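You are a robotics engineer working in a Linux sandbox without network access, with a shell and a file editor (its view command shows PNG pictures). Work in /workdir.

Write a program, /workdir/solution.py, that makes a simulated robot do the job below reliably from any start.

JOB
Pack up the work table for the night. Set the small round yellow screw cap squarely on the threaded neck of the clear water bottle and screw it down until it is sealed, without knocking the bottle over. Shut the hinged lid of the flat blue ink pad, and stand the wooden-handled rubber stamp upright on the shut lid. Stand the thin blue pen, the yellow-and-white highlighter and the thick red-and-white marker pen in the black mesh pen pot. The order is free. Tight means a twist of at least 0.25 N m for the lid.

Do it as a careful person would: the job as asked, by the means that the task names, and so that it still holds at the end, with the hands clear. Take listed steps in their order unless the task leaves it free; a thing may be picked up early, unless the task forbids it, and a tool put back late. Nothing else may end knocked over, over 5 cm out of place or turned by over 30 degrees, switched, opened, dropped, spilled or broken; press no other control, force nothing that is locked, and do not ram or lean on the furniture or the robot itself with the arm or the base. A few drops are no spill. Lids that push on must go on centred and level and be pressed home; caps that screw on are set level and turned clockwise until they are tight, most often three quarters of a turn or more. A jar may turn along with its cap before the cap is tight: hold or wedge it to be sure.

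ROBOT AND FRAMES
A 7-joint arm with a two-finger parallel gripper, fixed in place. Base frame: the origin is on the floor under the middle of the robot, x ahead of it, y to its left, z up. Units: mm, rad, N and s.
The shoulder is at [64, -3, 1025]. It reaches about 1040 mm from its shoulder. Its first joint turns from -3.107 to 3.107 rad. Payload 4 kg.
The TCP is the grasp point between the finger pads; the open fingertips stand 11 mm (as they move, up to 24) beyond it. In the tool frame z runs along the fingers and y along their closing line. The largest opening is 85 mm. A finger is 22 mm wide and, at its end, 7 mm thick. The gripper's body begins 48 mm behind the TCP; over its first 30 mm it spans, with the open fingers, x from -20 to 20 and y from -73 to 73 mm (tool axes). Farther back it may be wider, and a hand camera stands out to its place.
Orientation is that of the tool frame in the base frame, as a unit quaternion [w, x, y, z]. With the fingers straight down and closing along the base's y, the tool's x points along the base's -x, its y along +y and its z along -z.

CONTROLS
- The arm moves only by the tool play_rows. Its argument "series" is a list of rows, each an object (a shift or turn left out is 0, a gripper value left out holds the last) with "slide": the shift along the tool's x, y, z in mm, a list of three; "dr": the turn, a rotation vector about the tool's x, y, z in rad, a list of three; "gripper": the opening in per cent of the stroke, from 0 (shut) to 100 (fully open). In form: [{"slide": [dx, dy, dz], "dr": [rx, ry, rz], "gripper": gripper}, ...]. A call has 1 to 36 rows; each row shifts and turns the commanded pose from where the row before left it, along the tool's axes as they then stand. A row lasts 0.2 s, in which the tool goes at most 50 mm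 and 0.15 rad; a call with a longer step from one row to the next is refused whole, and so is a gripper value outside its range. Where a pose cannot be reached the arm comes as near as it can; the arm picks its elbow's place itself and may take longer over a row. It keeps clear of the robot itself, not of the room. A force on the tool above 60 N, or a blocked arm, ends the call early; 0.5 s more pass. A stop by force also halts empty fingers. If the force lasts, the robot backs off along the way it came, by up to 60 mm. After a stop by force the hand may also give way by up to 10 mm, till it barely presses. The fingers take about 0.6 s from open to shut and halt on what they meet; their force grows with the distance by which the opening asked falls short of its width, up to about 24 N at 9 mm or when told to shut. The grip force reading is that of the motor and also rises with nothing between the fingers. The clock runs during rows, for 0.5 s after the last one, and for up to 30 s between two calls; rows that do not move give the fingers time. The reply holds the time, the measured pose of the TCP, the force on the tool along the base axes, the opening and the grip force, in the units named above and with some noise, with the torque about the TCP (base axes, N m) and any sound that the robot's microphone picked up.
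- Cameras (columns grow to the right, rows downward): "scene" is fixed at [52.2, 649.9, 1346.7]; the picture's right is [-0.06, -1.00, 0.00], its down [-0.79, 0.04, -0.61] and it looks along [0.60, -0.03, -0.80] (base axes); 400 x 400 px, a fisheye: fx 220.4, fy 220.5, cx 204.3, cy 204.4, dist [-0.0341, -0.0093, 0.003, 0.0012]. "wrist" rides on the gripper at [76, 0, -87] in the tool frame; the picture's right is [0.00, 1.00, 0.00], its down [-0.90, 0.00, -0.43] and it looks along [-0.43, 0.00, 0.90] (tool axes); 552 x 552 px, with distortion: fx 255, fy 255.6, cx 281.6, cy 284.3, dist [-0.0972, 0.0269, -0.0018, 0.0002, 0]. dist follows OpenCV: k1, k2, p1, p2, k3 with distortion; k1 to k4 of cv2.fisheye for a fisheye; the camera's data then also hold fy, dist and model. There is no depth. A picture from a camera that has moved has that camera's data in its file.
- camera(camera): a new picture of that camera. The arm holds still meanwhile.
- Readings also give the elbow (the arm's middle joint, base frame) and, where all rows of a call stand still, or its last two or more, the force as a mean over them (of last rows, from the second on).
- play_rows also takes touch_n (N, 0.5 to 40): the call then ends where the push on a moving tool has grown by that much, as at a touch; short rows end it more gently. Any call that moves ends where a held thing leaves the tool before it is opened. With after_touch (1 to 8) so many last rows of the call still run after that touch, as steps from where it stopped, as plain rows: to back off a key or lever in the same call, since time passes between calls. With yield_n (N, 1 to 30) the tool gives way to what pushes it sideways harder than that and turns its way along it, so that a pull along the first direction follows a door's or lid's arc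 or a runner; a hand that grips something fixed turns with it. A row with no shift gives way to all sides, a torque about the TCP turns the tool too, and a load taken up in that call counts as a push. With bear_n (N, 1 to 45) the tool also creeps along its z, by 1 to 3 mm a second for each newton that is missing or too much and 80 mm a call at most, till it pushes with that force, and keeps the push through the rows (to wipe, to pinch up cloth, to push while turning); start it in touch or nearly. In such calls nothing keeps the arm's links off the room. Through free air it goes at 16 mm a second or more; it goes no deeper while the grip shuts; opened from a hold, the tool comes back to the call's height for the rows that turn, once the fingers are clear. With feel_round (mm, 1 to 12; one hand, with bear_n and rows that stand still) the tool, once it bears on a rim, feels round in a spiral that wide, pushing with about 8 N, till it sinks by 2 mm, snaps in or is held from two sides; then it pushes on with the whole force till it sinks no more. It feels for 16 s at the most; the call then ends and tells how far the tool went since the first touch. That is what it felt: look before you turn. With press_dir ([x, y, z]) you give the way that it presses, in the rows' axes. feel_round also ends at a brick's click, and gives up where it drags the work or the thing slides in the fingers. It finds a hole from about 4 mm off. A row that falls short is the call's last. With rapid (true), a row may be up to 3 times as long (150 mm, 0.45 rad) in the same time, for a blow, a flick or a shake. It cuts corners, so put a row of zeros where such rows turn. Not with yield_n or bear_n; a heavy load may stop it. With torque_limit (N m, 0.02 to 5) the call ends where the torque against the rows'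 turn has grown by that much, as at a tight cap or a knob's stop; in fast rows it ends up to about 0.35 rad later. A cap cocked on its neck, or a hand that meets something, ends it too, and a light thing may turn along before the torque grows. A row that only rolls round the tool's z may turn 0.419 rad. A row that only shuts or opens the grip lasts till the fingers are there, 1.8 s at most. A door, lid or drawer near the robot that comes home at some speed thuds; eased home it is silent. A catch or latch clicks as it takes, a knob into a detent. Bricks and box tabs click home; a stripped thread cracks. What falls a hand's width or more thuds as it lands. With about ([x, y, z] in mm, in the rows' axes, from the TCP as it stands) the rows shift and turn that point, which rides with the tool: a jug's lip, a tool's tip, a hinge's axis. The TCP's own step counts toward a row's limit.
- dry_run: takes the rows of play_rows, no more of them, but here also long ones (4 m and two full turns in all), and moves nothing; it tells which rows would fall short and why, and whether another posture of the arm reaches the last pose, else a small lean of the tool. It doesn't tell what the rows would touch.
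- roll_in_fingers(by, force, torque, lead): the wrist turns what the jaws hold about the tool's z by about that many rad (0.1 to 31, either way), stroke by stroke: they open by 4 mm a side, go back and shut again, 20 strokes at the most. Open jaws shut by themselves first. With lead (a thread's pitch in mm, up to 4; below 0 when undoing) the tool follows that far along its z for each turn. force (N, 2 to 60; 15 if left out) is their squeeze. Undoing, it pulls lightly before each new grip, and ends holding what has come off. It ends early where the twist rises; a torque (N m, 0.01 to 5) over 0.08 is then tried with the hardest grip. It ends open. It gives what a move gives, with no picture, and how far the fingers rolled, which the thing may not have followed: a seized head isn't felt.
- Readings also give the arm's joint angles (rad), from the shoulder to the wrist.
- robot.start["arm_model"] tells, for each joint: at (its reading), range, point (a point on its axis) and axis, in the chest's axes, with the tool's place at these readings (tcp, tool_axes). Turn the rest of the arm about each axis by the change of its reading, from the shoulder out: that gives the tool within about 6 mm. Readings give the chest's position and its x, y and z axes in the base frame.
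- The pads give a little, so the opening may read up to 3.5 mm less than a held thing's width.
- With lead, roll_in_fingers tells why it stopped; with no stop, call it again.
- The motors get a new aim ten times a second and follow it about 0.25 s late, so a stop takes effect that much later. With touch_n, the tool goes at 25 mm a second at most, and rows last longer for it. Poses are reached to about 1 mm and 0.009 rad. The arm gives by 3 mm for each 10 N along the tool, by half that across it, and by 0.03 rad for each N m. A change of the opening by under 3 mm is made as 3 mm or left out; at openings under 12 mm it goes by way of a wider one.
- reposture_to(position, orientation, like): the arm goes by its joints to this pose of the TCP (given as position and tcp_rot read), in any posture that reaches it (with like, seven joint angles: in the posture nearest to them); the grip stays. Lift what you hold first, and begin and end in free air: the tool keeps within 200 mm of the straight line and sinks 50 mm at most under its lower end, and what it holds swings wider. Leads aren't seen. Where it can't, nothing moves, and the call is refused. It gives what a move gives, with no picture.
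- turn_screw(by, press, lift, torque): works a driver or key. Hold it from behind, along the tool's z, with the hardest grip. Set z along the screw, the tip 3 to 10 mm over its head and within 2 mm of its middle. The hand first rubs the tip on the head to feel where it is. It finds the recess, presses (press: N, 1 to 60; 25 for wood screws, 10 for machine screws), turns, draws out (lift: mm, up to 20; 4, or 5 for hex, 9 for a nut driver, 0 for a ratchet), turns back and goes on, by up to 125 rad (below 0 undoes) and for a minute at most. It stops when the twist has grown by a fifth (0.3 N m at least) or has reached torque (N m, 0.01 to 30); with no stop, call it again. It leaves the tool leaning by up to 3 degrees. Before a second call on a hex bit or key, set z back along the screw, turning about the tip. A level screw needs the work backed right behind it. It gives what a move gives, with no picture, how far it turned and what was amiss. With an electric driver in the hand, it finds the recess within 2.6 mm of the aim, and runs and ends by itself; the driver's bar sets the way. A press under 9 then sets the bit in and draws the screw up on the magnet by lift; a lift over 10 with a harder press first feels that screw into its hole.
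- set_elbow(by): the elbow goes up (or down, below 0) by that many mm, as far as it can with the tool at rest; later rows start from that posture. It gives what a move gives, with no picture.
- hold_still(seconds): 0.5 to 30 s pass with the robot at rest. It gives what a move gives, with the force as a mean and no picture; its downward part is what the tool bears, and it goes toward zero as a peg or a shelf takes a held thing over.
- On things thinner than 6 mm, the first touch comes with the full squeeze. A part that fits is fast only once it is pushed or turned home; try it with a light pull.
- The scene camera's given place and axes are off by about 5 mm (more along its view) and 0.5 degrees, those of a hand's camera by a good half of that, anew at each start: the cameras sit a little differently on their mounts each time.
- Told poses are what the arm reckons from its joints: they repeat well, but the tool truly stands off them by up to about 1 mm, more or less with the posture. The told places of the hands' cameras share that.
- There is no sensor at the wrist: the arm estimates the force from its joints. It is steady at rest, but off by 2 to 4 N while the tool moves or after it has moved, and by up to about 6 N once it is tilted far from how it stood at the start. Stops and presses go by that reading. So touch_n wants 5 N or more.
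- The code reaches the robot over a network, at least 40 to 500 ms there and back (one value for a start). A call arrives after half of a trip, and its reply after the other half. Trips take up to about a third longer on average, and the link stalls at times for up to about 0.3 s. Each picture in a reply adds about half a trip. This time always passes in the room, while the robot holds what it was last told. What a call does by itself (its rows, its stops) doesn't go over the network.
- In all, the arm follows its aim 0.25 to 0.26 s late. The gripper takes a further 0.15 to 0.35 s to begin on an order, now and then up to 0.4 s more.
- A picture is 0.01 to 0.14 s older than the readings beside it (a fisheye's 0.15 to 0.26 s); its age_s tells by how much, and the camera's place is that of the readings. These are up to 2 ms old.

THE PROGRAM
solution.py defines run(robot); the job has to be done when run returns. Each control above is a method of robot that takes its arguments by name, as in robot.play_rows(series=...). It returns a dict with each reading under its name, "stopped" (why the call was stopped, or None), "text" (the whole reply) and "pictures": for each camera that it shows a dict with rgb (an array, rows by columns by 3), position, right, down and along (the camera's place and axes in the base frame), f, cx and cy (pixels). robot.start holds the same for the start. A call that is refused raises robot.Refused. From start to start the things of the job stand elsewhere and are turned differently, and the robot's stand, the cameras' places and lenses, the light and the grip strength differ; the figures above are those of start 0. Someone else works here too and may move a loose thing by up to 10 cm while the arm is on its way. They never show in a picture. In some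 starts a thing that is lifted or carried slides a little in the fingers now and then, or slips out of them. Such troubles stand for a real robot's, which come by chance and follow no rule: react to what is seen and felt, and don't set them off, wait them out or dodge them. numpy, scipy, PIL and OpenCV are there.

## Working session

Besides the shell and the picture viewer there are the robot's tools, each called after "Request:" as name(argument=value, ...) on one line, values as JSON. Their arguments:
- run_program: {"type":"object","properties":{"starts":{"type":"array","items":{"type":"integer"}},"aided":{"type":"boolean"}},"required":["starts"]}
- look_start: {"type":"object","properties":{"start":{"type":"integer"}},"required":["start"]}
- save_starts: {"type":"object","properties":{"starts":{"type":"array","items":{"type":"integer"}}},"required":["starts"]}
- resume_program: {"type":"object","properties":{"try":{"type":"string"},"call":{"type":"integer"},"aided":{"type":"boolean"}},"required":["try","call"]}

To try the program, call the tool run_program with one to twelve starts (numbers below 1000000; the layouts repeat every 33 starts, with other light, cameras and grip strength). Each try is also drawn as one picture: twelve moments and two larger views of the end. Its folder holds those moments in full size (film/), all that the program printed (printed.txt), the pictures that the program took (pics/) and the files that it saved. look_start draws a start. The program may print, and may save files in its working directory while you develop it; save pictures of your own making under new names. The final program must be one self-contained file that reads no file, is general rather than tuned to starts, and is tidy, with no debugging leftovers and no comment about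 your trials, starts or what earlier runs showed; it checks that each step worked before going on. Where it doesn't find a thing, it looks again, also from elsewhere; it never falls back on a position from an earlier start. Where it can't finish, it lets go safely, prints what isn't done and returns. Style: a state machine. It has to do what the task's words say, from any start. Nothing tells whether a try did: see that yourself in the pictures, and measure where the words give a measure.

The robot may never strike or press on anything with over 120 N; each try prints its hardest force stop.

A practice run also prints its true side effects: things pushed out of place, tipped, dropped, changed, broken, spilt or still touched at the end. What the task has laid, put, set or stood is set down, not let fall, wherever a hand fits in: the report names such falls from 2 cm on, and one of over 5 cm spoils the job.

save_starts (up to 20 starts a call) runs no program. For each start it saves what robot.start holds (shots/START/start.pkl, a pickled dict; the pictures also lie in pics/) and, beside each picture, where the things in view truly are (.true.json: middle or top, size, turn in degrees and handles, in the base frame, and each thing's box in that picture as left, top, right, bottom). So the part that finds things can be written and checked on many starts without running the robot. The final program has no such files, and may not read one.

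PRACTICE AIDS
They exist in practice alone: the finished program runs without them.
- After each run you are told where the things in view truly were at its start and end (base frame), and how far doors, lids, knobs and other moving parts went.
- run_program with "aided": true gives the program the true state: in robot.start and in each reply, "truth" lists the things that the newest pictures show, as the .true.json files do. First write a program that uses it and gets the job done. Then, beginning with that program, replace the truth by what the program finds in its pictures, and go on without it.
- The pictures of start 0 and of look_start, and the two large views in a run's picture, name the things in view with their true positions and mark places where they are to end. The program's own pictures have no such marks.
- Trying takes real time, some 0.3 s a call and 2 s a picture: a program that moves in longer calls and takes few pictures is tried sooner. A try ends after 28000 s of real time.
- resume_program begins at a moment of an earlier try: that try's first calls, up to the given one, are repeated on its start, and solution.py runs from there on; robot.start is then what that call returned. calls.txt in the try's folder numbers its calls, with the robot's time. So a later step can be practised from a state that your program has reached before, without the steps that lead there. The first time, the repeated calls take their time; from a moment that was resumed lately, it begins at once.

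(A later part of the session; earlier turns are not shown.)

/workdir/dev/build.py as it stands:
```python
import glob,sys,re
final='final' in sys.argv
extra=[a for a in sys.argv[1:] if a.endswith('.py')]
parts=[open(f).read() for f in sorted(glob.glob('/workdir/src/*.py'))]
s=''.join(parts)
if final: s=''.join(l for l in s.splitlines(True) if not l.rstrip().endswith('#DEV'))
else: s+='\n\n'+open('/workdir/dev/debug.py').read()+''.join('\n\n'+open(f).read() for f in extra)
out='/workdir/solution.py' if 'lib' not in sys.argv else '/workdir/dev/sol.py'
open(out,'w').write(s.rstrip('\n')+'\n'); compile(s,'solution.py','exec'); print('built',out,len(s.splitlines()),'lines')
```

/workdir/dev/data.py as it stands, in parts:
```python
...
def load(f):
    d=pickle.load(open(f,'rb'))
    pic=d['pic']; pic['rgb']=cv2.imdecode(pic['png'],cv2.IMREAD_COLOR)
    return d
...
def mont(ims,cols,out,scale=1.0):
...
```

Request:
run_program(starts=[2,3,4,6,8,9], aided=true)

```text
start 2: the program ran to its end; ended at 466 s after 275 calls; force stops 0; side effects: none; picture: runs/041_start2/film.png
truly, at the start (base frame, mm): water bottle middle [575.0, 91.0, 886.0], turned 136.0 degrees; ink pad lid middle [450.0, 531.0, 822.0], turned to 110.0 degrees (shut 0.0, open 180.0); rubber stamp middle [451.0, 342.0, 817.0], turned 22.0 degrees; pen middle [676.0, 119.0, 785.0], turned -62.0 degrees; pen pot middle [788.0, 289.0, 829.0], turned -20.0 degrees; highlighter middle [540.0, -47.0, 788.0], turned 0.0 degrees; marker pen middle [441.0, -101.0, 789.0], turned 0.0 degrees; marker pen cap middle [442.0, -49.0, 789.0], turned 0.0 degrees; highlighter cap middle [541.0, 0.0, 788.0], turned 0.0 degrees; kitchen scale tare button middle [644.0, -175.0, 799.0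], slid to -0.0 (shut 0.0, open 2.0)
truly, at the end (base frame, mm): water bottle middle [574.0, 93.0, 886.0], turned -34.0 degrees; ink pad lid middle [472.0, 583.0, 794.0], turned to -0.0 degrees (shut 0.0, open 180.0); rubber stamp middle [472.0, 583.0, 833.0], turned 23.0 degrees; ink pad middle [472.0, 583.0, 786.0], turned 157.0 degrees; pen middle [793.0, 291.0, 842.0], turned 165.0 degrees; pen pot middle [788.0, 289.0, 829.0], turned -20.0 degrees; highlighter middle [779.0, 276.0, 851.0], turned 3.0 degrees; marker pen middle [791.0, 305.0, 843.0], turned 58.0 degrees; marker pen cap middle [791.0, 305.0, 896.0], turned 58.0 degrees; lid middle [574.0, 93.0, 990.0], turned -22.0 degrees; highlighter cap middle [779.0, 276.0, 804.0], turned 3.0 degrees; sponge middle [925.0, 285.0, 796.0]; poetry book cover middle [730.0, 466.0, 811.0], turned to -0.0 degrees (shut 0.0, open 180.0); pencil middle [915.0, 110.0, 784.0], turned -81.0 degrees; book middle [730.0, 462.0, 795.0], turned -90.0 degrees; book label middle [882.0, 450.0, 780.0], turned -90.0 degrees
truly, parts that move: ink pad lid turns from 0 (shut) to 180 (open) degrees: 110 at the start, -0 to 110 on the way, -0 at the end; kitchen scale tare button slides from 0 (shut) to 2 (open) mm: -0 at the start, -0 to -0 on the way, -0 at the end; poetry book cover turns from 0 (shut) to 180 (open) degrees: -0 at the start, -0 to -0 on the way, -0 at the end; spray bottle trigger turns from 0 (shut) to 20 (open) degrees: -0 at the start, -0 to -0 on the way, -0 at the end; left table drawer slides from 0 (shut) to 330 (open) mm: 0 at the start, 0 to 0 on the way, 0 at the end; middle table drawer slides from 0 (shut) to 330 (open) mm: 0 at the start, 0 to 0 on the way, 0 at the end; desk fan vanes turns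 from 0 (shut) to 180 (open) degrees: -0 at the start, -0 to -0 on the way, -0 at the end; history book cover turns from 0 (shut) to 180 (open) degrees: -0 at the start, -0 to -0 on the way, -0 at the end
Trouble with standing the thin pen in the pot: the thin pen has moved.

start 3: the program ran to its end; ended at 656 s after 400 calls; force stops 0; side effects: none; picture: runs/041_start3/film.png
truly, at the start (base frame, mm): water bottle middle [592.0, 36.0, 886.0], turned 111.0 degrees; ink pad lid middle [505.0, 182.0, 822.0], turned to 110.0 degrees (shut 0.0, open 180.0); rubber stamp middle [678.0, 232.0, 817.0], turned 46.0 degrees; ink pad middle [456.0, 203.0, 786.0], turned -113.0 degrees; pen middle [444.0, 29.0, 785.0], turned -95.0 degrees; pen pot middle [744.0, 86.0, 829.0], turned 54.0 degrees; highlighter middle [591.0, -97.0, 788.0], turned 0.0 degrees; marker pen middle [491.0, -151.0, 789.0], turned 0.0 degrees; lid middle [560.0, 200.0, 786.0], turned -90.0 degrees; marker pen cap middle [492.0, -98.0, 789.0], turned 0.0 degrees
truly, at the end (base frame, mm): water bottle middle [588.0, 37.0, 886.0], turned -58.0 degrees; ink pad lid middle [456.0, 203.0, 794.0], turned to -0.0 degrees (shut 0.0, open 180.0); rubber stamp middle [457.0, 203.0, 833.0], turned 66.0 degrees; ink pad middle [456.0, 203.0, 786.0], turned -113.0 degrees; pen middle [734.0, 80.0, 843.0], turned -16.0 degrees; pen pot middle [740.0, 84.0, 829.0], turned 55.0 degrees; highlighter middle [730.0, 99.0, 850.0], turned -17.0 degrees; marker pen middle [746.0, 100.0, 844.0], turned 55.0 degrees; lid middle [588.0, 37.0, 990.0], turned -20.0 degrees; marker pen cap middle [749.0, 101.0, 896.0], turned 55.0 degrees; highlighter cap middle [727.0, 83.0, 806.0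], turned -17.0 degrees; kitchen scale middle [780.0, -170.0, 789.0], turned -90.0 degrees; spray bottle middle [980.0, -100.0, 915.0], turned -70.0 degrees; pencil middle [965.0, 60.0, 784.0], turned -81.0 degrees; middle table drawer middle [598.0, -25.0, 657.0], slid to 0.0 (shut 0.0, open 330.0); index card middle [705.0, -350.0, 780.0], turned -85.0 degrees
truly, parts that move: ink pad lid turns from 0 (shut) to 180 (open) degrees: 110 at the start, -0 to 110 on the way, -0 at the end; poetry book cover turns from 0 (shut) to 180 (open) degrees: -0 at the start, -0 to -0 on the way, -0 at the end; middle table drawer slides from 0 (shut) to 330 (open) mm: 0 at the start, 0 to 0 on the way, 0 at the end; left table drawer slides from 0 (shut) to 330 (open) mm: 0 at the start, 0 to 0 on the way, 0 at the end; kitchen scale tare button slides from 0 (shut) to 2 (open) mm: -0 at the start, -0 to -0 on the way, -0 at the end; desk fan vanes turns from 0 (shut) to 180 (open) degrees: -0 at the start, -0 to -0 on the way, -0 at the end; spray bottle trigger turns from 0 (shut) to 20 (open) degrees: -0 at the start, -0 to -0 on the way, -0 at the end
Trouble with standing the highlighter in the pot: it did not touch down where it should.
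Trouble with sealing the bottle: the cap does not sit on the neck.

start 4: the program ran to its end; ended at 1121 s after 561 calls; force stops 0; side effects: stamp tipped; picture: runs/041_start4/film.png
truly, at the start (base frame, mm): water bottle middle [576.0, 181.0, 886.0], turned -98.0 degrees; ink pad lid middle [359.0, 460.0, 822.0], turned to 110.0 degrees (shut 0.0, open 180.0); rubber stamp middle [693.0, 265.0, 817.0], turned -14.0 degrees; ink pad middle [355.0, 407.0, 786.0], turned -4.0 degrees; pen middle [395.0, 101.0, 785.0], turned -166.0 degrees; pen pot middle [721.0, 97.0, 829.0], turned -49.0 degrees; highlighter middle [491.0, 3.0, 788.0], turned 0.0 degrees; marker pen middle [391.0, -51.0, 789.0], turned 0.0 degrees; lid middle [460.0, 300.0, 786.0], turned -90.0 degrees
truly, at the end (base frame, mm): water bottle middle [577.0, 180.0, 886.0], turned 93.0 degrees; ink pad lid middle [355.0, 407.0, 794.0], turned to -0.0 degrees (shut 0.0, open 180.0); rubber stamp middle [408.0, 86.0, 804.0], turned 117.0 degrees; ink pad middle [355.0, 407.0, 786.0], turned -4.0 degrees; pen middle [720.0, 83.0, 843.0], turned 12.0 degrees; pen pot middle [723.0, 95.0, 829.0], turned -48.0 degrees; highlighter middle [715.0, 111.0, 850.0], turned 86.0 degrees; marker pen middle [732.0, 109.0, 843.0], turned 38.0 degrees; marker pen cap middle [732.0, 109.0, 896.0], turned 38.0 degrees; lid middle [577.0, 180.0, 990.0], turned -13.0 degrees; highlighter cap middle [713.0, 94.0, 806.0], turned 86.0 degrees; kitchen scale middle [680.0, -70.0, 789.0], turned -90.0 degrees; kitchen scale tare button middle [594.0, -125.0, 799.0], slid to -0.0 (shut 0.0, open 2.0); spray bottle trigger middle [867.0, 34.0, 1005.0], turned to -0.0 degrees (shut 0.0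, open 20.0); spray bottle middle [880.0, 0.0, 915.0], turned -70.0 degrees; pencil middle [865.0, 160.0, 784.0], turned -81.0 degrees
truly, parts that move: ink pad lid turns from 0 (shut) to 180 (open) degrees: 110 at the start, -0 to 110 on the way, -0 at the end; poetry book cover turns from 0 (shut) to 180 (open) degrees: -0 at the start, -0 to -0 on the way, -0 at the end; desk fan vanes turns from 0 (shut) to 180 (open) degrees: -0 at the start, -0 to -0 on the way, -0 at the end; spray bottle trigger turns from 0 (shut) to 20 (open) degrees: -0 at the start, -0 to -0 on the way, -0 at the end; kitchen scale tare button slides from 0 (shut) to 2 (open) mm: -0 at the start, -0 to -0 on the way, -0 at the end; left table drawer slides from 0 (shut) to 330 (open) mm: 0 at the start, 0 to 0 on the way, 0 at the end; middle table drawer slides from 0 (shut) to 330 (open) mm: 0 at the start, 0 to 0 on the way, 0 at the end; desk fan speed dial turns from 0 (shut) to 120 (open) degrees: 0 at the start, 0 to 0 on the way, 0 at the end
Trouble with standing the stamp on the pad: it slipped out of the fingers.
Trouble with standing the stamp on the pad: the ink pad is not where it was seen.
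Trouble with standing the stamp on the pad: the ink pad is not where it was seen.
Trouble with standing the stamp on the pad: it slipped out of the fingers.
Trouble with standing the stamp on the pad: the ink pad is not where it was seen.
Trouble with standing the stamp on the pad: the ink pad is not where it was seen.
Trouble with standing the stamp on the pad: the ink pad is not where it was seen.
Trouble with standing the stamp on the pad: the ink pad is not seen in one place for long.
Not done: standing the stamp on the pad.

start 6: the program ran to its end; ended at 524 s after 274 calls; force stops 0; side effects: none; picture: runs/041_start6/film.png
truly, at the start (base frame, mm): water bottle middle [461.0, 219.0, 886.0], turned 136.0 degrees; ink pad lid middle [403.0, 391.0, 822.0], turned to 110.0 degrees (shut 0.0, open 180.0); rubber stamp middle [747.0, 250.0, 817.0], turned 160.0 degrees; ink pad middle [457.0, 394.0, 786.0], turned 93.0 degrees; pen middle [518.0, 84.0, 785.0], turned 63.0 degrees; pen pot middle [764.0, 37.0, 829.0], turned -175.0 degrees; highlighter middle [590.0, -47.0, 788.0], turned 0.0 degrees; marker pen middle [491.0, -101.0, 789.0], turned 0.0 degrees; lid middle [560.0, 250.0, 786.0], turned -90.0 degrees
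truly, at the end (base frame, mm): water bottle middle [459.0, 225.0, 886.0], turned -147.0 degrees; ink pad lid middle [458.0, 394.0, 794.0], turned to -0.0 degrees (shut 0.0, open 180.0); rubber stamp middle [457.0, 392.0, 833.0], turned 159.0 degrees; pen middle [764.0, 26.0, 844.0], turned 153.0 degrees; pen pot middle [764.0, 37.0, 829.0], turned -175.0 degrees; highlighter middle [783.0, 37.0, 838.0], turned 39.0 degrees; marker pen middle [774.0, 55.0, 843.0], turned 38.0 degrees; marker pen cap middle [774.0, 55.0, 896.0], turned 38.0 degrees; highlighter cap middle [790.0, 49.0, 883.0], turned 39.0 degrees; lid middle [459.0, 225.0, 990.0], turned -157.0 degrees; kitchen scale middle [780.0, -120.0, 789.0], turned -90.0 degrees; spray bottle trigger middle [967.0, -16.0, 1005.0], turned to -0.0 degrees (shut 0.0, open 20.0); kitchen scale tare button middle [694.0, -175.0, 799.0], slid to -0.0 (shut 0.0, open 2.0); middle table drawer middle [598.0, 25.0, 657.0], slid to 0.0 (shut 0.0, open 330.0); pencil middle [965.0, 110.0, 784.0], turned -81.0 degrees; spray bottle middle [980.0, -50.0, 915.0], turned -70.0 degrees
truly, parts that move: ink pad lid turns from 0 (shut) to 180 (open) degrees: 110 at the start, -0 to 110 on the way, -0 at the end; left table drawer slides from 0 (shut) to 330 (open) mm: 0 at the start, 0 to 0 on the way, 0 at the end; poetry book cover turns from 0 (shut) to 180 (open) degrees: -0 at the start, -0 to -0 on the way, -0 at the end; middle table drawer slides from 0 (shut) to 330 (open) mm: 0 at the start, 0 to 0 on the way, 0 at the end; kitchen scale tare button slides from 0 (shut) to 2 (open) mm: -0 at the start, -0 to -0 on the way, -0 at the end; spray bottle trigger turns from 0 (shut) to 20 (open) degrees: -0 at the start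, -0 to -0 on the way, -0 at the end; desk fan vanes turns from 0 (shut) to 180 (open) degrees: -0 at the start, -0 to -0 on the way, -0 at the end

start 8: the program ran to its end; ended at 535 s after 251 calls; force stops 0; side effects: none; picture: runs/041_start8/film.png
truly, at the start (base frame, mm): water bottle middle [611.0, -13.0, 886.0], turned 116.0 degrees; ink pad lid middle [486.0, 357.0, 822.0], turned to 110.0 degrees (shut 0.0, open 180.0); rubber stamp middle [812.0, 74.0, 817.0], turned -73.0 degrees; ink pad middle [539.0, 349.0, 786.0], turned 81.0 degrees; pen middle [445.0, 82.0, 785.0], turned -114.0 degrees; pen pot middle [655.0, 154.0, 829.0], turned -37.0 degrees; highlighter middle [541.0, -97.0, 788.0], turned 0.0 degrees; marker pen middle [441.0, -151.0, 789.0], turned 0.0 degrees
truly, at the end (base frame, mm): water bottle middle [606.0, -13.0, 886.0], turned -53.0 degrees; ink pad lid middle [539.0, 349.0, 794.0], turned to -0.0 degrees (shut 0.0, open 180.0); rubber stamp middle [539.0, 349.0, 833.0], turned -76.0 degrees; ink pad middle [539.0, 349.0, 786.0], turned 81.0 degrees; pen middle [661.0, 147.0, 842.0], turned -178.0 degrees; pen pot middle [655.0, 154.0, 829.0], turned -36.0 degrees; highlighter middle [638.0, 162.0, 851.0], turned 3.0 degrees; marker pen middle [662.0, 166.0, 842.0], turned -54.0 degrees; marker pen cap middle [653.0, 185.0, 890.0], turned -54.0 degrees; highlighter cap middle [638.0, 162.0, 804.0], turned 3.0 degrees; lid middle [606.0, -13.0, 990.0], turned -160.0 degrees; poetry book cover middle [730.0, 417.0, 811.0], turned to -0.0 degrees (shut 0.0, open 180.0); book middle [730.0, 412.0, 795.0], turned -90.0 degrees; middle table drawer middle [548.0, -25.0, 657.0], slid to 0.0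 (shut 0.0, open 330.0); sponge middle [925.0, 235.0, 796.0]; pencil middle [915.0, 60.0, 784.0], turned -81.0 degrees
truly, parts that move: ink pad lid turns from 0 (shut) to 180 (open) degrees: 110 at the start, -0 to 110 on the way, -0 at the end; poetry book cover turns from 0 (shut) to 180 (open) degrees: -0 at the start, -0 to -0 on the way, -0 at the end; spray bottle trigger turns from 0 (shut) to 20 (open) degrees: -0 at the start, -0 to -0 on the way, -0 at the end; left table drawer slides from 0 (shut) to 330 (open) mm: 0 at the start, 0 to 0 on the way, 0 at the end; middle table drawer slides from 0 (shut) to 330 (open) mm: 0 at the start, 0 to 0 on the way, 0 at the end; desk fan vanes turns from 0 (shut) to 180 (open) degrees: -0 at the start, -0 to -0 on the way, -0 at the end; desk fan speed dial turns from 0 (shut) to 120 (open) degrees: 0 at the start, 0 to 0 on the way, 0 at the end; kitchen scale tare button slides from 0 (shut) to 2 (open) mm: -0 at the start, -0 to -0 on the way, -0 at the end

start 9: the program ran to its end; ended at 677 s after 403 calls; force stops 0; side effects: none; picture: runs/041_start9/film.png
truly, at the start (base frame, mm): water bottle middle [400.0, 33.0, 886.0], turned -43.0 degrees; ink pad lid middle [492.0, 519.0, 822.0], turned to 110.0 degrees (shut 0.0, open 180.0); rubber stamp middle [842.0, 92.0, 817.0], turned 125.0 degrees; ink pad middle [466.0, 566.0, 786.0], turned -151.0 degrees; pen middle [455.0, 221.0, 785.0], turned 97.0 degrees; pen pot middle [611.0, 142.0, 829.0], turned -23.0 degrees; highlighter middle [540.0, -47.0, 788.0], turned 0.0 degrees; marker pen middle [441.0, -101.0, 789.0], turned 0.0 degrees; marker pen cap middle [442.0, -49.0, 789.0], turned 0.0 degrees; highlighter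 cap middle [541.0, 0.0, 788.0], turned 0.0 degrees
truly, at the end (base frame, mm): water bottle middle [404.0, 35.0, 886.0], turned 147.0 degrees; ink pad lid middle [467.0, 567.0, 794.0], turned to -0.0 degrees (shut 0.0, open 180.0); rubber stamp middle [466.0, 567.0, 833.0], turned -156.0 degrees; ink pad middle [467.0, 567.0, 786.0], turned -151.0 degrees; pen middle [609.0, 144.0, 843.0], turned 41.0 degrees; pen pot middle [605.0, 139.0, 829.0], turned -28.0 degrees; highlighter middle [593.0, 152.0, 851.0], turned -23.0 degrees; marker pen middle [618.0, 127.0, 859.0], turned -23.0 degrees; lid middle [404.0, 35.0, 990.0], turned 170.0 degrees; marker pen cap middle [618.0, 127.0, 806.0], turned -23.0 degrees; highlighter cap middle [593.0, 152.0, 804.0], turned -23.0 degrees; kitchen scale middle [730.0, -120.0, 789.0], turned -90.0 degrees; middle table drawer middle [548.0, 25.0, 657.0], slid to 0.0 (shut 0.0, open 330.0); spray bottle middle [930.0, -50.0, 915.0], turned -70.0 degrees; index card middle [655.0, -300.0, 780.0], turned -85.0 degrees; pencil middle [915.0, 110.0, 784.0], turned -81.0 degrees
truly, parts that move: ink pad lid turns from 0 (shut) to 180 (open) degrees: 110 at the start, 0 to 110 on the way, -0 at the end; poetry book cover turns from 0 (shut) to 180 (open) degrees: -0 at the start, -0 to -0 on the way, -0 at the end; spray bottle trigger turns from 0 (shut) to 20 (open) degrees: -0 at the start, -0 to -0 on the way, -0 at the end; desk fan vanes turns from 0 (shut) to 180 (open) degrees: -0 at the start, -0 to -0 on the way, -0 at the end; middle table drawer slides from 0 (shut) to 330 (open) mm: 0 at the start, 0 to 0 on the way, 0 at the end; desk fan speed dial turns from 0 (shut) to 120 (open) degrees: 0 at the start, 0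 to 0 on the way, 0 at the end; kitchen scale tare button slides from 0 (shut) to 2 (open) mm: -0 at the start, -0 to -0 on the way, -0 at the end; right table drawer slides from 0 (shut) to 330 (open) mm: 0 at the start, 0 to 0 on the way, 0 at the end
Trouble with standing the thin pen in the pot: the thin pen has moved.
Trouble with sealing the bottle: the cap does not sit on the neck.
```

```bash
cd /workdir && ls runs | tail -8 && for s in 4; do sed -n '/== choose/,$p' runs/041_start$s/log.txt | grep -v "\] go\|== choose\|== finish\|palm " | cut -c1-170 | head -120; done
```

```text
040_start2
040_start7
041_start2
041_start3
041_start4
041_start6
041_start8
041_start9
[32] == shut_lid ink pad
[52] find PAD 0.92/0.00 [355.1,407.4] 356   err 0.1,0.4 v7 
[57] confirm ink pad 0.91 0.82 1.59 0.01 v8
[66] SOUND heard: click ['heard']
[68] lid pressed [-2.6,-3.,16.7] 14.36 True
[72] find SHUT_PAD 0.91/0.00 [355.1,407.5] 356   err 0.1,0.5 v9 
[72] == pick stamp
[80] find STAMP 0.94/0.00 [692.8,265.2]    err -0.2,0.2,1.3 tilt 0 v10 
[82] confirm stamp 1.00 0.89 0.38 0.00 v11
[86] came down False -0.71 [-1.5,-1.2,-0.2]
[92] grip 29.60 [-0.66,-0.08,-0.46]
[92] held STAMP 0.94 bias [2.26,-2.14,0.14] change [0.,0.,0.] px 4.4 true [0.13,0.92,0.34] v12
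[96] == set_stamp stamp
[98] STOPPED the held thing left the tool; the commanded pose is now the measured one
[98] TROUBLE it slipped out of the fingers
[98] == recover stamp
[100] == search stamp
[108] find LYING_STAMP 0.94/0.11 [401.5,489.4] 333  {'STAMP': 0.77} err 0.7,-0.1,0.9 tilt 88 v14 
[114] inspect [('LYING_STAMP', 0.96, 2276, np.float64(0.0), 0.0), ('LYING_STAMP', 0.97, 2303, np.float64(3.2), np.float64(0.06))]
[114] find LYING_STAMP 0.96/0.00 [401.4,488.9] 333   err 0.7,-0.4,0.9 tilt 88 v16 
[114] == pick stamp
[118] find LYING_STAMP 0.96/0.00 [401.7,488.5] 334   err 1.0,-0.7,0.9 tilt 88 v17 
[121] confirm stamp 1.00 0.97 0.21 0.01 v18
[127] came down True -0.79 [-1.8,0.7,0.7]
[131] grip 28.90 [-2.14,-0.3,-0.58]
[131] held LYING_STAMP 0.93 bias [2.66,0.27,0.11] change [0.,0.,0.] px 3.7 true [-0.6,-0.12,-0.51] v19
[134] == set_stamp stamp
[143] held LYING_STAMP 0.89 bias [2.66,0.27,0.11] change [-3.27,1.46,0.02] px 4.0 true [-0.14,-0.21,-2.] v20
[143] find SHUT_PAD 0.09/0.00 [106.9,588.7] 45   err -248.1,181.7 v20 LOW
[150] held LYING_STAMP 0.92 bias [2.66,0.27,0.11] change [1.2,-3.97,0.02] px 2.6 true [-0.5,-0.46,-1.43] v21
[150] find SHUT_PAD 0.71/0.00 [375.9,406.1] -4   err 20.9,-0.9 v21 
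[156] held LYING_STAMP 0.77 bias [2.66,0.27,0.11] change [-3.98,-0.11,0.07] px 7.4 true [-1.64,-2.66,-1.29] v22
[156] find SHUT_PAD 0.00/0.00 [375.9,406.1] -4   err 20.9,-0.9 v22 LOW
[163] held LYING_STAMP 0.77 bias [2.66,0.27,0.11] change [-0.78,-2.28,0.06] px 4.4 true [-2.07,-2.46,-0.82] v23
[163] find SHUT_PAD 0.59/0.00 [397.4,404.2] -5   err 42.4,-2.8 v23 LOW
[163] TROUBLE the ink pad is not where it was seen
[163] == recover stamp
[165] == put_down stamp
[173] lowered True [0.15,0.12,-0.3] [-1.6,-0.6,-0.6]
[176] == search stamp
[183] find SHUT_PAD 0.92/0.00 [355.7,407.6] 176   err 0.7,0.6 v25 
[188] find SHUT_PAD 0.95/0.00 [355.3,407.4] -4   err 0.3,0.4 v27 
[188] == pick stamp
[194] find LYING_STAMP 0.96/0.00 [693.6,267.2] -33   err 1.5,-0.5,0.1 tilt 88 v28 
[197] confirm stamp 1.00 0.96 0.58 0.03 v29
[202] came down True 0.19 [-1.4,1.1,-1.1]
[205] grip 28.50 [-1.01,0.73,-1.7]
[205] held LYING_STAMP 0.93 bias [0.08,0.71,0.03] change [0.,0.,0.] px 0.8 true [-1.45,0.12,-0.63] v30
[208] == set_stamp stamp
[217] held LYING_STAMP 0.92 bias [0.08,0.71,0.03] change [-3.95,4.33,0.13] px 3.3 true [-0.75,-0.56,-1.23] v31
[217] find SHUT_PAD 0.35/0.00 [63.9,831.2] -31   err -291.1,424.2 v31 LOW
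[226] held LYING_STAMP 0.90 bias [0.08,0.71,0.03] change [-0.24,-0.91,-0.01] px 1.4 true [-0.41,0.03,-1.06] v32
[226] find SHUT_PAD 0.72/0.00 [377.3,423.8] 80   err 22.3,16.8 v32 
[236] held LYING_STAMP 0.89 bias [0.08,0.71,0.03] change [-3.9,2.82,0.07] px 3.7 true [-0.16,-1.27,-1.92] v33
[236] find SHUT_PAD 0.00/0.00 [377.3,423.8] 80   err 22.3,16.8 v33 LOW
[246] held LYING_STAMP 0.83 bias [0.08,0.71,0.03] change [-0.9,-1.38,0.01] px 3.1 true [-2.02,-1.63,-0.65] v34
[246] find SHUT_PAD 0.56/0.00 [384.4,401.6] 71   err 29.4,-5.4 v34 LOW
[246] TROUBLE the ink pad is not where it was seen
[246] == recover stamp
[249] == put_down stamp
[257] lowered True [-0.27,0.04,-0.6] [-1.4,-0.4,1.2]
[260] == pick marker pen
[269] find MARKER 0.89/0.00 [391.2,-41.6] 269   err 0.0,1.9,0.7 tilt 90 v35 
[274] confirm marker pen 1.00 0.90 0.39 0.00 v36
[278] came down True -0.37 [0.3,-0.6,0.9]
[281] grip 17.10 [0.23,-0.21,0.25]
[281] held MARKER 0.91 bias [-0.07,2.7,-0.02] change [0.,0.,0.] px 1.8 true [1.59,0.07,1.13] v37
[285] == stand_pen marker pen
[293] held MARKER 0.89 bias [-0.07,2.7,-0.02] change [-2.12,0.87,-0.01] px 3.2 true [4.38,-0.73,0.43] v38
[293] find POT 0.78/0.00 [723.4,98.3]    err 2.4,1.3 v38 
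[295] held MARKER 0.75 bias [-0.07,2.7,-0.02] change [-2.05,0.66,0.] px 0.4 true [4.92,-0.87,-0.61] v39
[295] spot [9.,15.6,0.] [0.45,0.78,-0.44] 0
[306] lowered True [-0.93,-1.11,-2.13] [-2.4,-0.1,1.2]
[306] held MARKER 0.57 bias [-0.07,2.7,-0.02] change [-2.7,1.91,-0.02] px 0.6 true [5.14,-0.43,-1.14] v40
[306] confirm pen pot 0.90 0.58 3.47 0.00 v40
[326] find POT 0.73/0.00 [721.6,97.1]    err 0.6,0.1 v42 
[326] in pot {'marker pen': 977, 'highlighter': 0, 'thin pen': 0} 19
[326] == pick highlighter
[332] find HIGHLIGHTER 0.92/0.00 [490.7,10.3] 269   err 0.6,0.5,0.8 tilt 90 v43 
[334] confirm highlighter 1.00 0.91 0.11 0.00 v44
[339] came down True 0.19 [-1.3,0.3,0.3]
[342] grip 15.60 [-1.31,0.49,-0.45]
[342] held HIGHLIGHTER 0.87 bias [0.19,0.36,0.01] change [0.,0.,0.] px 0.5 true [-0.86,-0.63,0.72] v45
[345] == stand_pen highlighter
[360] held HIGHLIGHTER 0.83 bias [0.19,0.36,0.01] change [-1.84,0.11,0.08] px 5.0 true [1.55,-0.02,3.17] v46
[360] find POT 0.70/0.00 [723.,98.1]    err 2.0,1.1 v46 
[362] held HIGHLIGHTER 0.61 bias [0.19,0.36,0.01] change [-1.81,-0.85,0.08] px 0.7 true [2.52,-0.37,3.46] v47
[362] spot [-14.2,-11.9,0.] [0.43,0.74,-0.51] 19
[374] lowered True [0.22,0.99,-2.97] [-1.1,-0.3,1.6]
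[374] held HIGHLIGHTER 0.49 bias [0.19,0.36,0.01] change [-3.68,4.73,0.03] px 2.9 true [0.58,-0.14,4.34] v48
[374] confirm pen pot 0.76 0.61 3.08 0.00 v48
[393] find POT 0.62/0.00 [721.9,97.2]    err 0.9,0.2 v50 
[393] in pot {'marker pen': 916, 'highlighter': 1089, 'thin pen': 0} 41
[393] == pick thin pen
[403] find THIN_PEN 0.84/0.00 [397.4,99.9] 14   err 2.4,-1.1,0.5 tilt 0 v51 
[405] confirm thin pen 1.00 0.84 0.18 0.00 v52
[410] came down True 0.10 [-0.2,-0.9,1.4]
[413] grip 9.90 [-0.95,-0.24,1.04]
[413] held THIN_PEN 0.73 bias [0.05,-0.72,-0.] change [0.,0.,0.] px 0.4 true [2.61,0.54,-0.62] v53
[416] == stand_pen thin pen
[419] refused [-0.12,0.57,-0.74,1.18,0.28,1.82,2.81] [-0.22,0.68,0.,0.81,-0.72,1.66,-1.58] [661.,74.3,1140.4] it found no way there; nothing moved
[434] held THIN_PEN 0.68 bias [0.05,-0.72,-0.] change [-0.59,2.94,-0.04] px 1.6 true [4.26,1.16,-4.48] v54
[434] find POT 0.62/0.00 [722.8,98.9]    err 1.8,1.9 v54 
[436] held THIN_PEN 0.62 bias [0.05,-0.72,-0.] change [-2.7,7.87,-0.17] px 4.3 true [5.56,0.14,-9.94] v55
[436] spot [16.9,-14.1,0.] [0.17,0.98,-0.13] 41
[449] lowered True [-0.33,-1.,-4.1] [-1.9,0.9,3.2]
[449] held THIN_PEN 0.42 bias [0.05,-0.72,-0.] change [1.33,7.43,-0.57] px 12.3 true [5.76,0.75,-9.55] v56
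[449] confirm pen pot 0.92 0.34 3.87 0.00 v56
[453] MOVED highlighter [712.0, 85.0, 851.0] -> [715.0, 111.0, 850.0] 84.00 87.00 158
[470] find POT 0.57/0.00 [723.6,94.9]    err 0.6,-0.1 v58 
[470] in pot {'marker pen': 922, 'highlighter': 689, 'thin pen': 546} 68
[470] == pick cap
[480] find CAP 1.00/0.00 [460.,300.]    err -0.0,-0.0,1.1 tilt 0 v59 
[483] confirm cap 1.00 1.00 0.35 0.00 v60
[488] came down True 0.15 [-1.5,-0.7,0.7]
[491] grip 31.20 [-0.93,-0.89,-0.17]
[502] grip 31.50 [0.48,0.79,-0.37]
[502] held CAP 0.96 bias [0.08,-0.75,0.05] change [0.,0.,0.] px 1.0 true [0.05,0.16,0.27] v61
[505] == set_cap cap
[510] held CAP 0.94 bias [0.08,-0.75,0.05] change [-0.47,0.82,-0.01] px 0.3 true [0.43,1.,-0.43] v62
```

```bash
cd /workdir && cat dev/data.py dev/show.py && ls runs/041_start4 | head -50
```

```text
import pickle,glob,cv2,numpy as np,os,json
def load(f):
    d=pickle.load(open(f,'rb'))
    pic=d['pic']; pic['rgb']=cv2.imdecode(pic['png'],cv2.IMREAD_COLOR)
    return d
def views(run):
    return [load(f) for f in sorted(glob.glob(run+'/v*.pkl'))]
def mont(ims,cols,out,scale=1.0):
    ims=[cv2.resize(i,None,fx=scale,fy=scale,interpolation=cv2.INTER_AREA if scale<1 else cv2.INTER_CUBIC) if scale!=1 else i for i in ims]
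    h=max(i.shape[0] for i in ims); w=max(i.shape[1] for i in ims)
    rows=(len(ims)+cols-1)//cols
    M=np.zeros((rows*h,cols*w,3),np.uint8)
    for k,i in enumerate(ims):
        if i.ndim==2: i=np.dstack([i]*3)
        M[k//cols*h:k//cols*h+i.shape[0],k%cols*w:k%cols*w+i.shape[1]]=i
    cv2.imwrite(out,M[...,::-1])
def mk(S,d):
    v=S.View(d['pic'],S.Pose(d['p'],d['R']),d['width']); v.d=d; return v
def mkv(S,d):
    v=mk(S,d)
    if d.get('mount') is not None: v.set_mount(d['mount'])
    return v
def known(S,d,name):
    f,*r=d['known'][name]; return S.Sighting(getattr(S,f),*r)
def scene_from(S,d,start):
    class R: pass
    r=R(); r.start=pickle.load(open('shots/%d/start.pkl'%(start%33),'rb')); r.Refused=Exception
    j=S.Job(r); sc=j.scene
    sc.mount=d['mount']; sc.planner.table=d['table']; sc.arm.q=d['q']; sc.arm.pose=sc.arm.aim=S.Pose(d['p'],d['R']); sc.arm.width=d['width']
    names={t.name:t for t in (S.BOTTLE,S.POT,*S.TASKS)}
    sc.known={names[n]:known(S,d,n) for n in d['known']}
    sc.planner.fence=max([820.]+[k.x+145 for k in sc.known.values()])
    return j
import sys; sys.path.insert(0,'dev')
from data import *; import sol as S
PAL=np.array([(255,230,0),(255,0,0),(160,0,120),(0,80,255),(0,0,0),(255,255,255)],float)
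def evid(v):
    im=np.full(v.size+(3,),128.)
    for e,c in zip(v.evidence,PAL):
        a=np.clip((e+1)/2,0,1)[...,None]*v.free[...,None]; im=im*(1-a)+a*c
    return im.astype(np.uint8)
def overlay(v,pieces,size=200,ev=False):
    px=v.project(np.vstack([p for _,p in pieces])); c=(px.min(0)+px.max(0))/2; h=(px.max(0)-px.min(0)).max()*.6+10
    k=size/(2*h); M=np.array([[k,0,-k*(c[0]-h)],[0,k,-k*(c[1]-h)]])
    im=cv2.warpAffine(evid(v) if ev else v.rgb,M,(size,size))
    lab=S.paint((size,size),pieces,[(v.project(p)-c+h)*k for _,p in pieces],[np.linalg.norm(p.mean(0)-v.camera.p) for _,p in pieces])
    im[cv2.morphologyEx(lab,cv2.MORPH_GRADIENT,np.ones((2,2),np.uint8))>0]=(0,255,0)
    return im
calls.txt
film
film.png
log.txt
pics
printed.txt
solution.py
v001_survey.pkl
v002_survey.pkl
v003_survey.pkl
v004_survey.pkl
v005_survey.pkl
v006_survey.pkl
v007_approach.pkl
v008_confirm.pkl
v009_overlook.pkl
v010_approach.pkl
v011_confirm.pkl
v012_pick.pkl
v013_overlook.pkl
v014_overlook.pkl
v015_overlook.pkl
v016_overlook.pkl
v017_approach.pkl
v018_confirm.pkl
v019_pick.pkl
v020_approach.pkl
v021_overlook.pkl
v022_approach.pkl
v023_overlook.pkl
v024_overlook.pkl
v025_overlook.pkl
v026_overlook.pkl
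v027_overlook.pkl
v028_approach.pkl
v029_confirm.pkl
v030_pick.pkl
v031_approach.pkl
v032_overlook.pkl
v033_approach.pkl
v034_overlook.pkl
v035_approach.pkl
v036_confirm.pkl
v037_pick.pkl
v038_approach.pkl
v039_stand_pen.pkl
v040_confirm.pkl
v041_overlook.pkl
v042_overlook.pkl
v043_approach.pkl
```

```bash
cd /workdir && sed -n '/== choose/,$p' runs/041_start4/log.txt | grep -v "\] go\|== choose\|== finish\|palm " | cut -c1-150 | tail -n +121 | grep -v "held\|came down\|grip\|confirm" | head -90
```

```text
[510] find BOTTLE 0.53/0.00 [575.7,181.6]    err -0.3,0.6 v62 
[524] pinpoint [576.1,181.3,-0.2,0.7] 0.15 [0.5, 0.59, 0.67] [576.0, 181.0, 886.0] axis [0.,0.,-1.]
[532] cap set True [-0.37,-0.32,-1.3] [-1.6,-0.6,0.3] rel 164 bottle [576.0, 181.0] yaw -98 tilt 0 cap [576.0, 181.0, 993.0] tilt 0 []
[532] == screw_cap cap
[544] stroke 3.80 [0.2,0.7,203.4] [0.1,0.2,3.3] rel 313 bottle [576.0, 181.0] yaw -101 tilt 0 cap [576.0, 181.0, 991.0] tilt 0 []
[550] == tighten_cap cap
[553] find CAPPED_BOTTLE 0.95/0.00 [576.3,181.6]    err 0.3,0.6 v66 
[568] pinpoint [576.5,181.4,-0.2,0.8] 0.17 [0.94, 0.94, 0.95] [576.0, 181.0, 886.0] axis [0.,0.,-1.]
[599] find CAPPED_BOTTLE 0.96/0.00 [576.6,179.7]    err 0.6,-0.3 v70 
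[599] twist 0.35 6 [576.3,180.4,997.8] rel 254 bottle [576.0, 180.0] yaw -155 tilt 0 cap [576.0, 180.0, 990.0] tilt 0 []
[633] find CAPPED_BOTTLE 0.95/0.00 [577.1,179.7]    err 0.1,-0.3 v71 
[633] twist 0.31 12 [576.8,180.4,997.8] rel 254 bottle [577.0, 180.0] yaw 93 tilt 0 cap [577.0, 180.0, 990.0] tilt 0 []
[633] == search stamp
[640] find SHUT_PAD 0.62/0.37 [356.9,406.8] -4   err 1.9,-0.2 v73 
[647] find SHUT_PAD 0.72/0.00 [355.8,406.7] -4   err 0.8,-0.3 v75 
[647] == pick stamp
[666] find LYING_STAMP 0.96/0.00 [693.2,268.] -54   err 0.9,-1.2,0.4 tilt 88 v76 
[682] == set_stamp stamp
[694] find SHUT_PAD 0.56/0.00 [34.1,810.9] -181   err -320.9,403.9 v79 LOW
[703] find SHUT_PAD 0.67/0.00 [383.8,405.] -4   err 28.8,-2.0 v80 
[711] SOUND heard: thud ['heard']
[711] TROUBLE it slipped out of the fingers
[711] == recover stamp
[713] == search stamp
[723] find LYING_STAMP 0.82/0.68 [330.4,493.9] 335  {'STAMP': 0.4} err 3.0,1.3,-9.9 tilt 112 v82 
[731] inspect [('LYING_STAMP', 0.91, 1942, np.float64(0.0), 0.0), ('LYING_STAMP', 0.98, 2041, np.float64(7.8), np.float64(0.1))]
[731] find LYING_STAMP 0.91/0.00 [331.6,492.8] 330   err 3.3,-1.7,-9.9 tilt 112 v84 
[731] == pick stamp
[736] find LYING_STAMP 0.93/0.00 [333.3,491.9] 329   err 4.7,-3.0,-9.9 tilt 112 v85 
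[750] == set_stamp stamp
[758] find SHUT_PAD 0.00/0.00 [383.8,405.] -4   err 28.8,-2.0 v88 LOW
[764] find SHUT_PAD 0.25/0.16 [355.1,406.5] 175   err 0.1,-0.5 v89 LOW
[764] TROUBLE the ink pad is not where it was seen
[764] == recover stamp
[767] == put_down stamp
[778] lowered True [-0.21,0.51,-0.8] [-1.,-1.4,1.3]
[781] == search stamp
[790] find SHUT_PAD 0.93/0.00 [355.6,407.5] -4   err 0.6,0.5 v91 
[795] find SHUT_PAD 0.95/0.00 [355.1,407.4] -4   err 0.1,0.4 v93 
[795] == pick stamp
[803] find LYING_STAMP 0.95/0.00 [392.6,-38.1] -94   err -0.3,-3.0,-10.1 tilt 112 v94 
[821] == set_stamp stamp
[830] find SHUT_PAD 0.00/0.00 [355.1,407.4] -4   err 0.1,0.4 v97 LOW
[839] find SHUT_PAD 0.72/0.00 [377.2,424.9] 85   err 22.2,17.9 v98 
[849] find SHUT_PAD 0.00/0.00 [377.2,424.9] 85   err 22.2,17.9 v99 LOW
[859] find SHUT_PAD 0.56/0.00 [355.7,405.8] -3   err 0.7,-1.2 v100 LOW
[859] TROUBLE the ink pad is not where it was seen
[859] == recover stamp
[862] == put_down stamp
[870] lowered True [-0.05,-0.41,-1.2] [-0.7,1.1,-0.3]
[873] == search stamp
[880] find SHUT_PAD 0.92/0.00 [355.7,407.6] -4   err 0.7,0.6 v102 
[886] find SHUT_PAD 0.95/0.00 [355.5,407.3] -5   err 0.5,0.3 v104 
[886] == pick stamp
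[891] find LYING_STAMP 0.95/0.00 [398.,101.3] -70   err 1.4,-3.3,-10.2 tilt 112 v105 
[893] find LYING_STAMP 0.95/0.00 [398.2,101.4] -71   err 1.3,-3.2,-10.2 tilt 112 v106 
[908] == set_stamp stamp
[917] find SHUT_PAD 0.00/0.00 [355.5,407.3] -5   err 0.5,0.3 v109 LOW
[926] find SHUT_PAD 0.72/0.00 [378.6,424.1] 80   err 23.6,17.1 v110 
[936] find SHUT_PAD 0.00/0.00 [378.6,424.1] 80   err 23.6,17.1 v111 LOW
[946] find SHUT_PAD 0.62/0.00 [355.7,406.4] -3   err 0.7,-0.6 v112 
[955] find SHUT_PAD 0.00/0.00 [355.7,406.4] -3   err 0.7,-0.6 v113 LOW
[964] find SHUT_PAD 0.57/0.00 [356.9,406.8] 176   err 1.9,-0.2 v114 LOW
[964] TROUBLE the ink pad is not where it was seen
[964] == recover stamp
[967] == put_down stamp
[974] lowered True [-0.67,0.64,-0.8] [-2.6,-0.3,0.3]
[978] == search stamp
[984] find SHUT_PAD 0.92/0.00 [355.1,407.6] -5   err 0.1,0.6 v116 
[990] find SHUT_PAD 0.95/0.00 [355.2,407.4] 175   err 0.2,0.4 v118 
[990] == pick stamp
[995] find LYING_STAMP 0.96/0.00 [460.2,299.] -38   err 3.0,-2.2,-10.1 tilt 112 v119 
[1008] == set_stamp stamp
[1018] find SHUT_PAD 0.00/0.00 [355.2,407.4] 175   err 0.2,0.4 v122 LOW
[1027] find SHUT_PAD 0.74/0.00 [355.8,407.2] -4   err 0.8,0.2 v123 
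[1036] find SHUT_PAD 0.00/0.00 [355.8,407.2] -4   err 0.8,0.2 v124 LOW
[1046] find SHUT_PAD 0.72/0.00 [355.7,407.3] -4   err 0.7,0.3 v125 
[1055] find SHUT_PAD 0.00/0.00 [355.7,407.3] -4   err 0.7,0.3 v126 LOW
[1064] find SHUT_PAD 0.73/0.00 [355.8,407.1] -4   err 0.8,0.1 v127 
[1073] find SHUT_PAD 0.00/0.00 [355.8,407.1] -4   err 0.8,0.1 v128 LOW
[1082] find SHUT_PAD 0.79/0.00 [356.,407.1] -4   err 1.0,0.1 v129 
[1082] TROUBLE the ink pad is not seen in one place for long
[1082] == recover stamp
[1085] == put_down stamp
[1093] lowered True [0.3,0.3,-2.6] [-1.7,-0.5,-1.5]
[1097] == review 
[1106] find CAPPED_BOTTLE 0.98/0.00 [576.7,180.8]    err -0.3,0.8 v131 
[1120] find POT 0.58/0.00 [723.4,94.8]    err 0.4,-0.2 v133 
[1120] in pot {'marker pen': 907, 'highlighter': 692, 'thin pen': 500} 67
```

```bash
cd /workdir && python3 dev/build.py lib >/dev/null && cat > dev/m.py <<'E'
import sys; sys.path.insert(0,'dev')
from data import *
run=sys.argv[1]; sc=float(sys.argv[2]); ns=[int(a) for a in sys.argv[3:]]
ims=[]
for n in ns:
    d=load(glob.glob('runs/%s/v%03d*'%(run,n))[0]); im=d['pic']['rgb'].copy(); cv2.putText(im,str(n),(5,25),0,0.9,(255,0,255),2); ims.append(im)
mont(ims,min(len(ims),3 if len(ims)!=4 and len(ims)<=6 else 4),'pics/m.png',sc)
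E
python3 dev/m.py 041_start4 0.7 12 14 19 20 21 22
```

```text
(no output)
```

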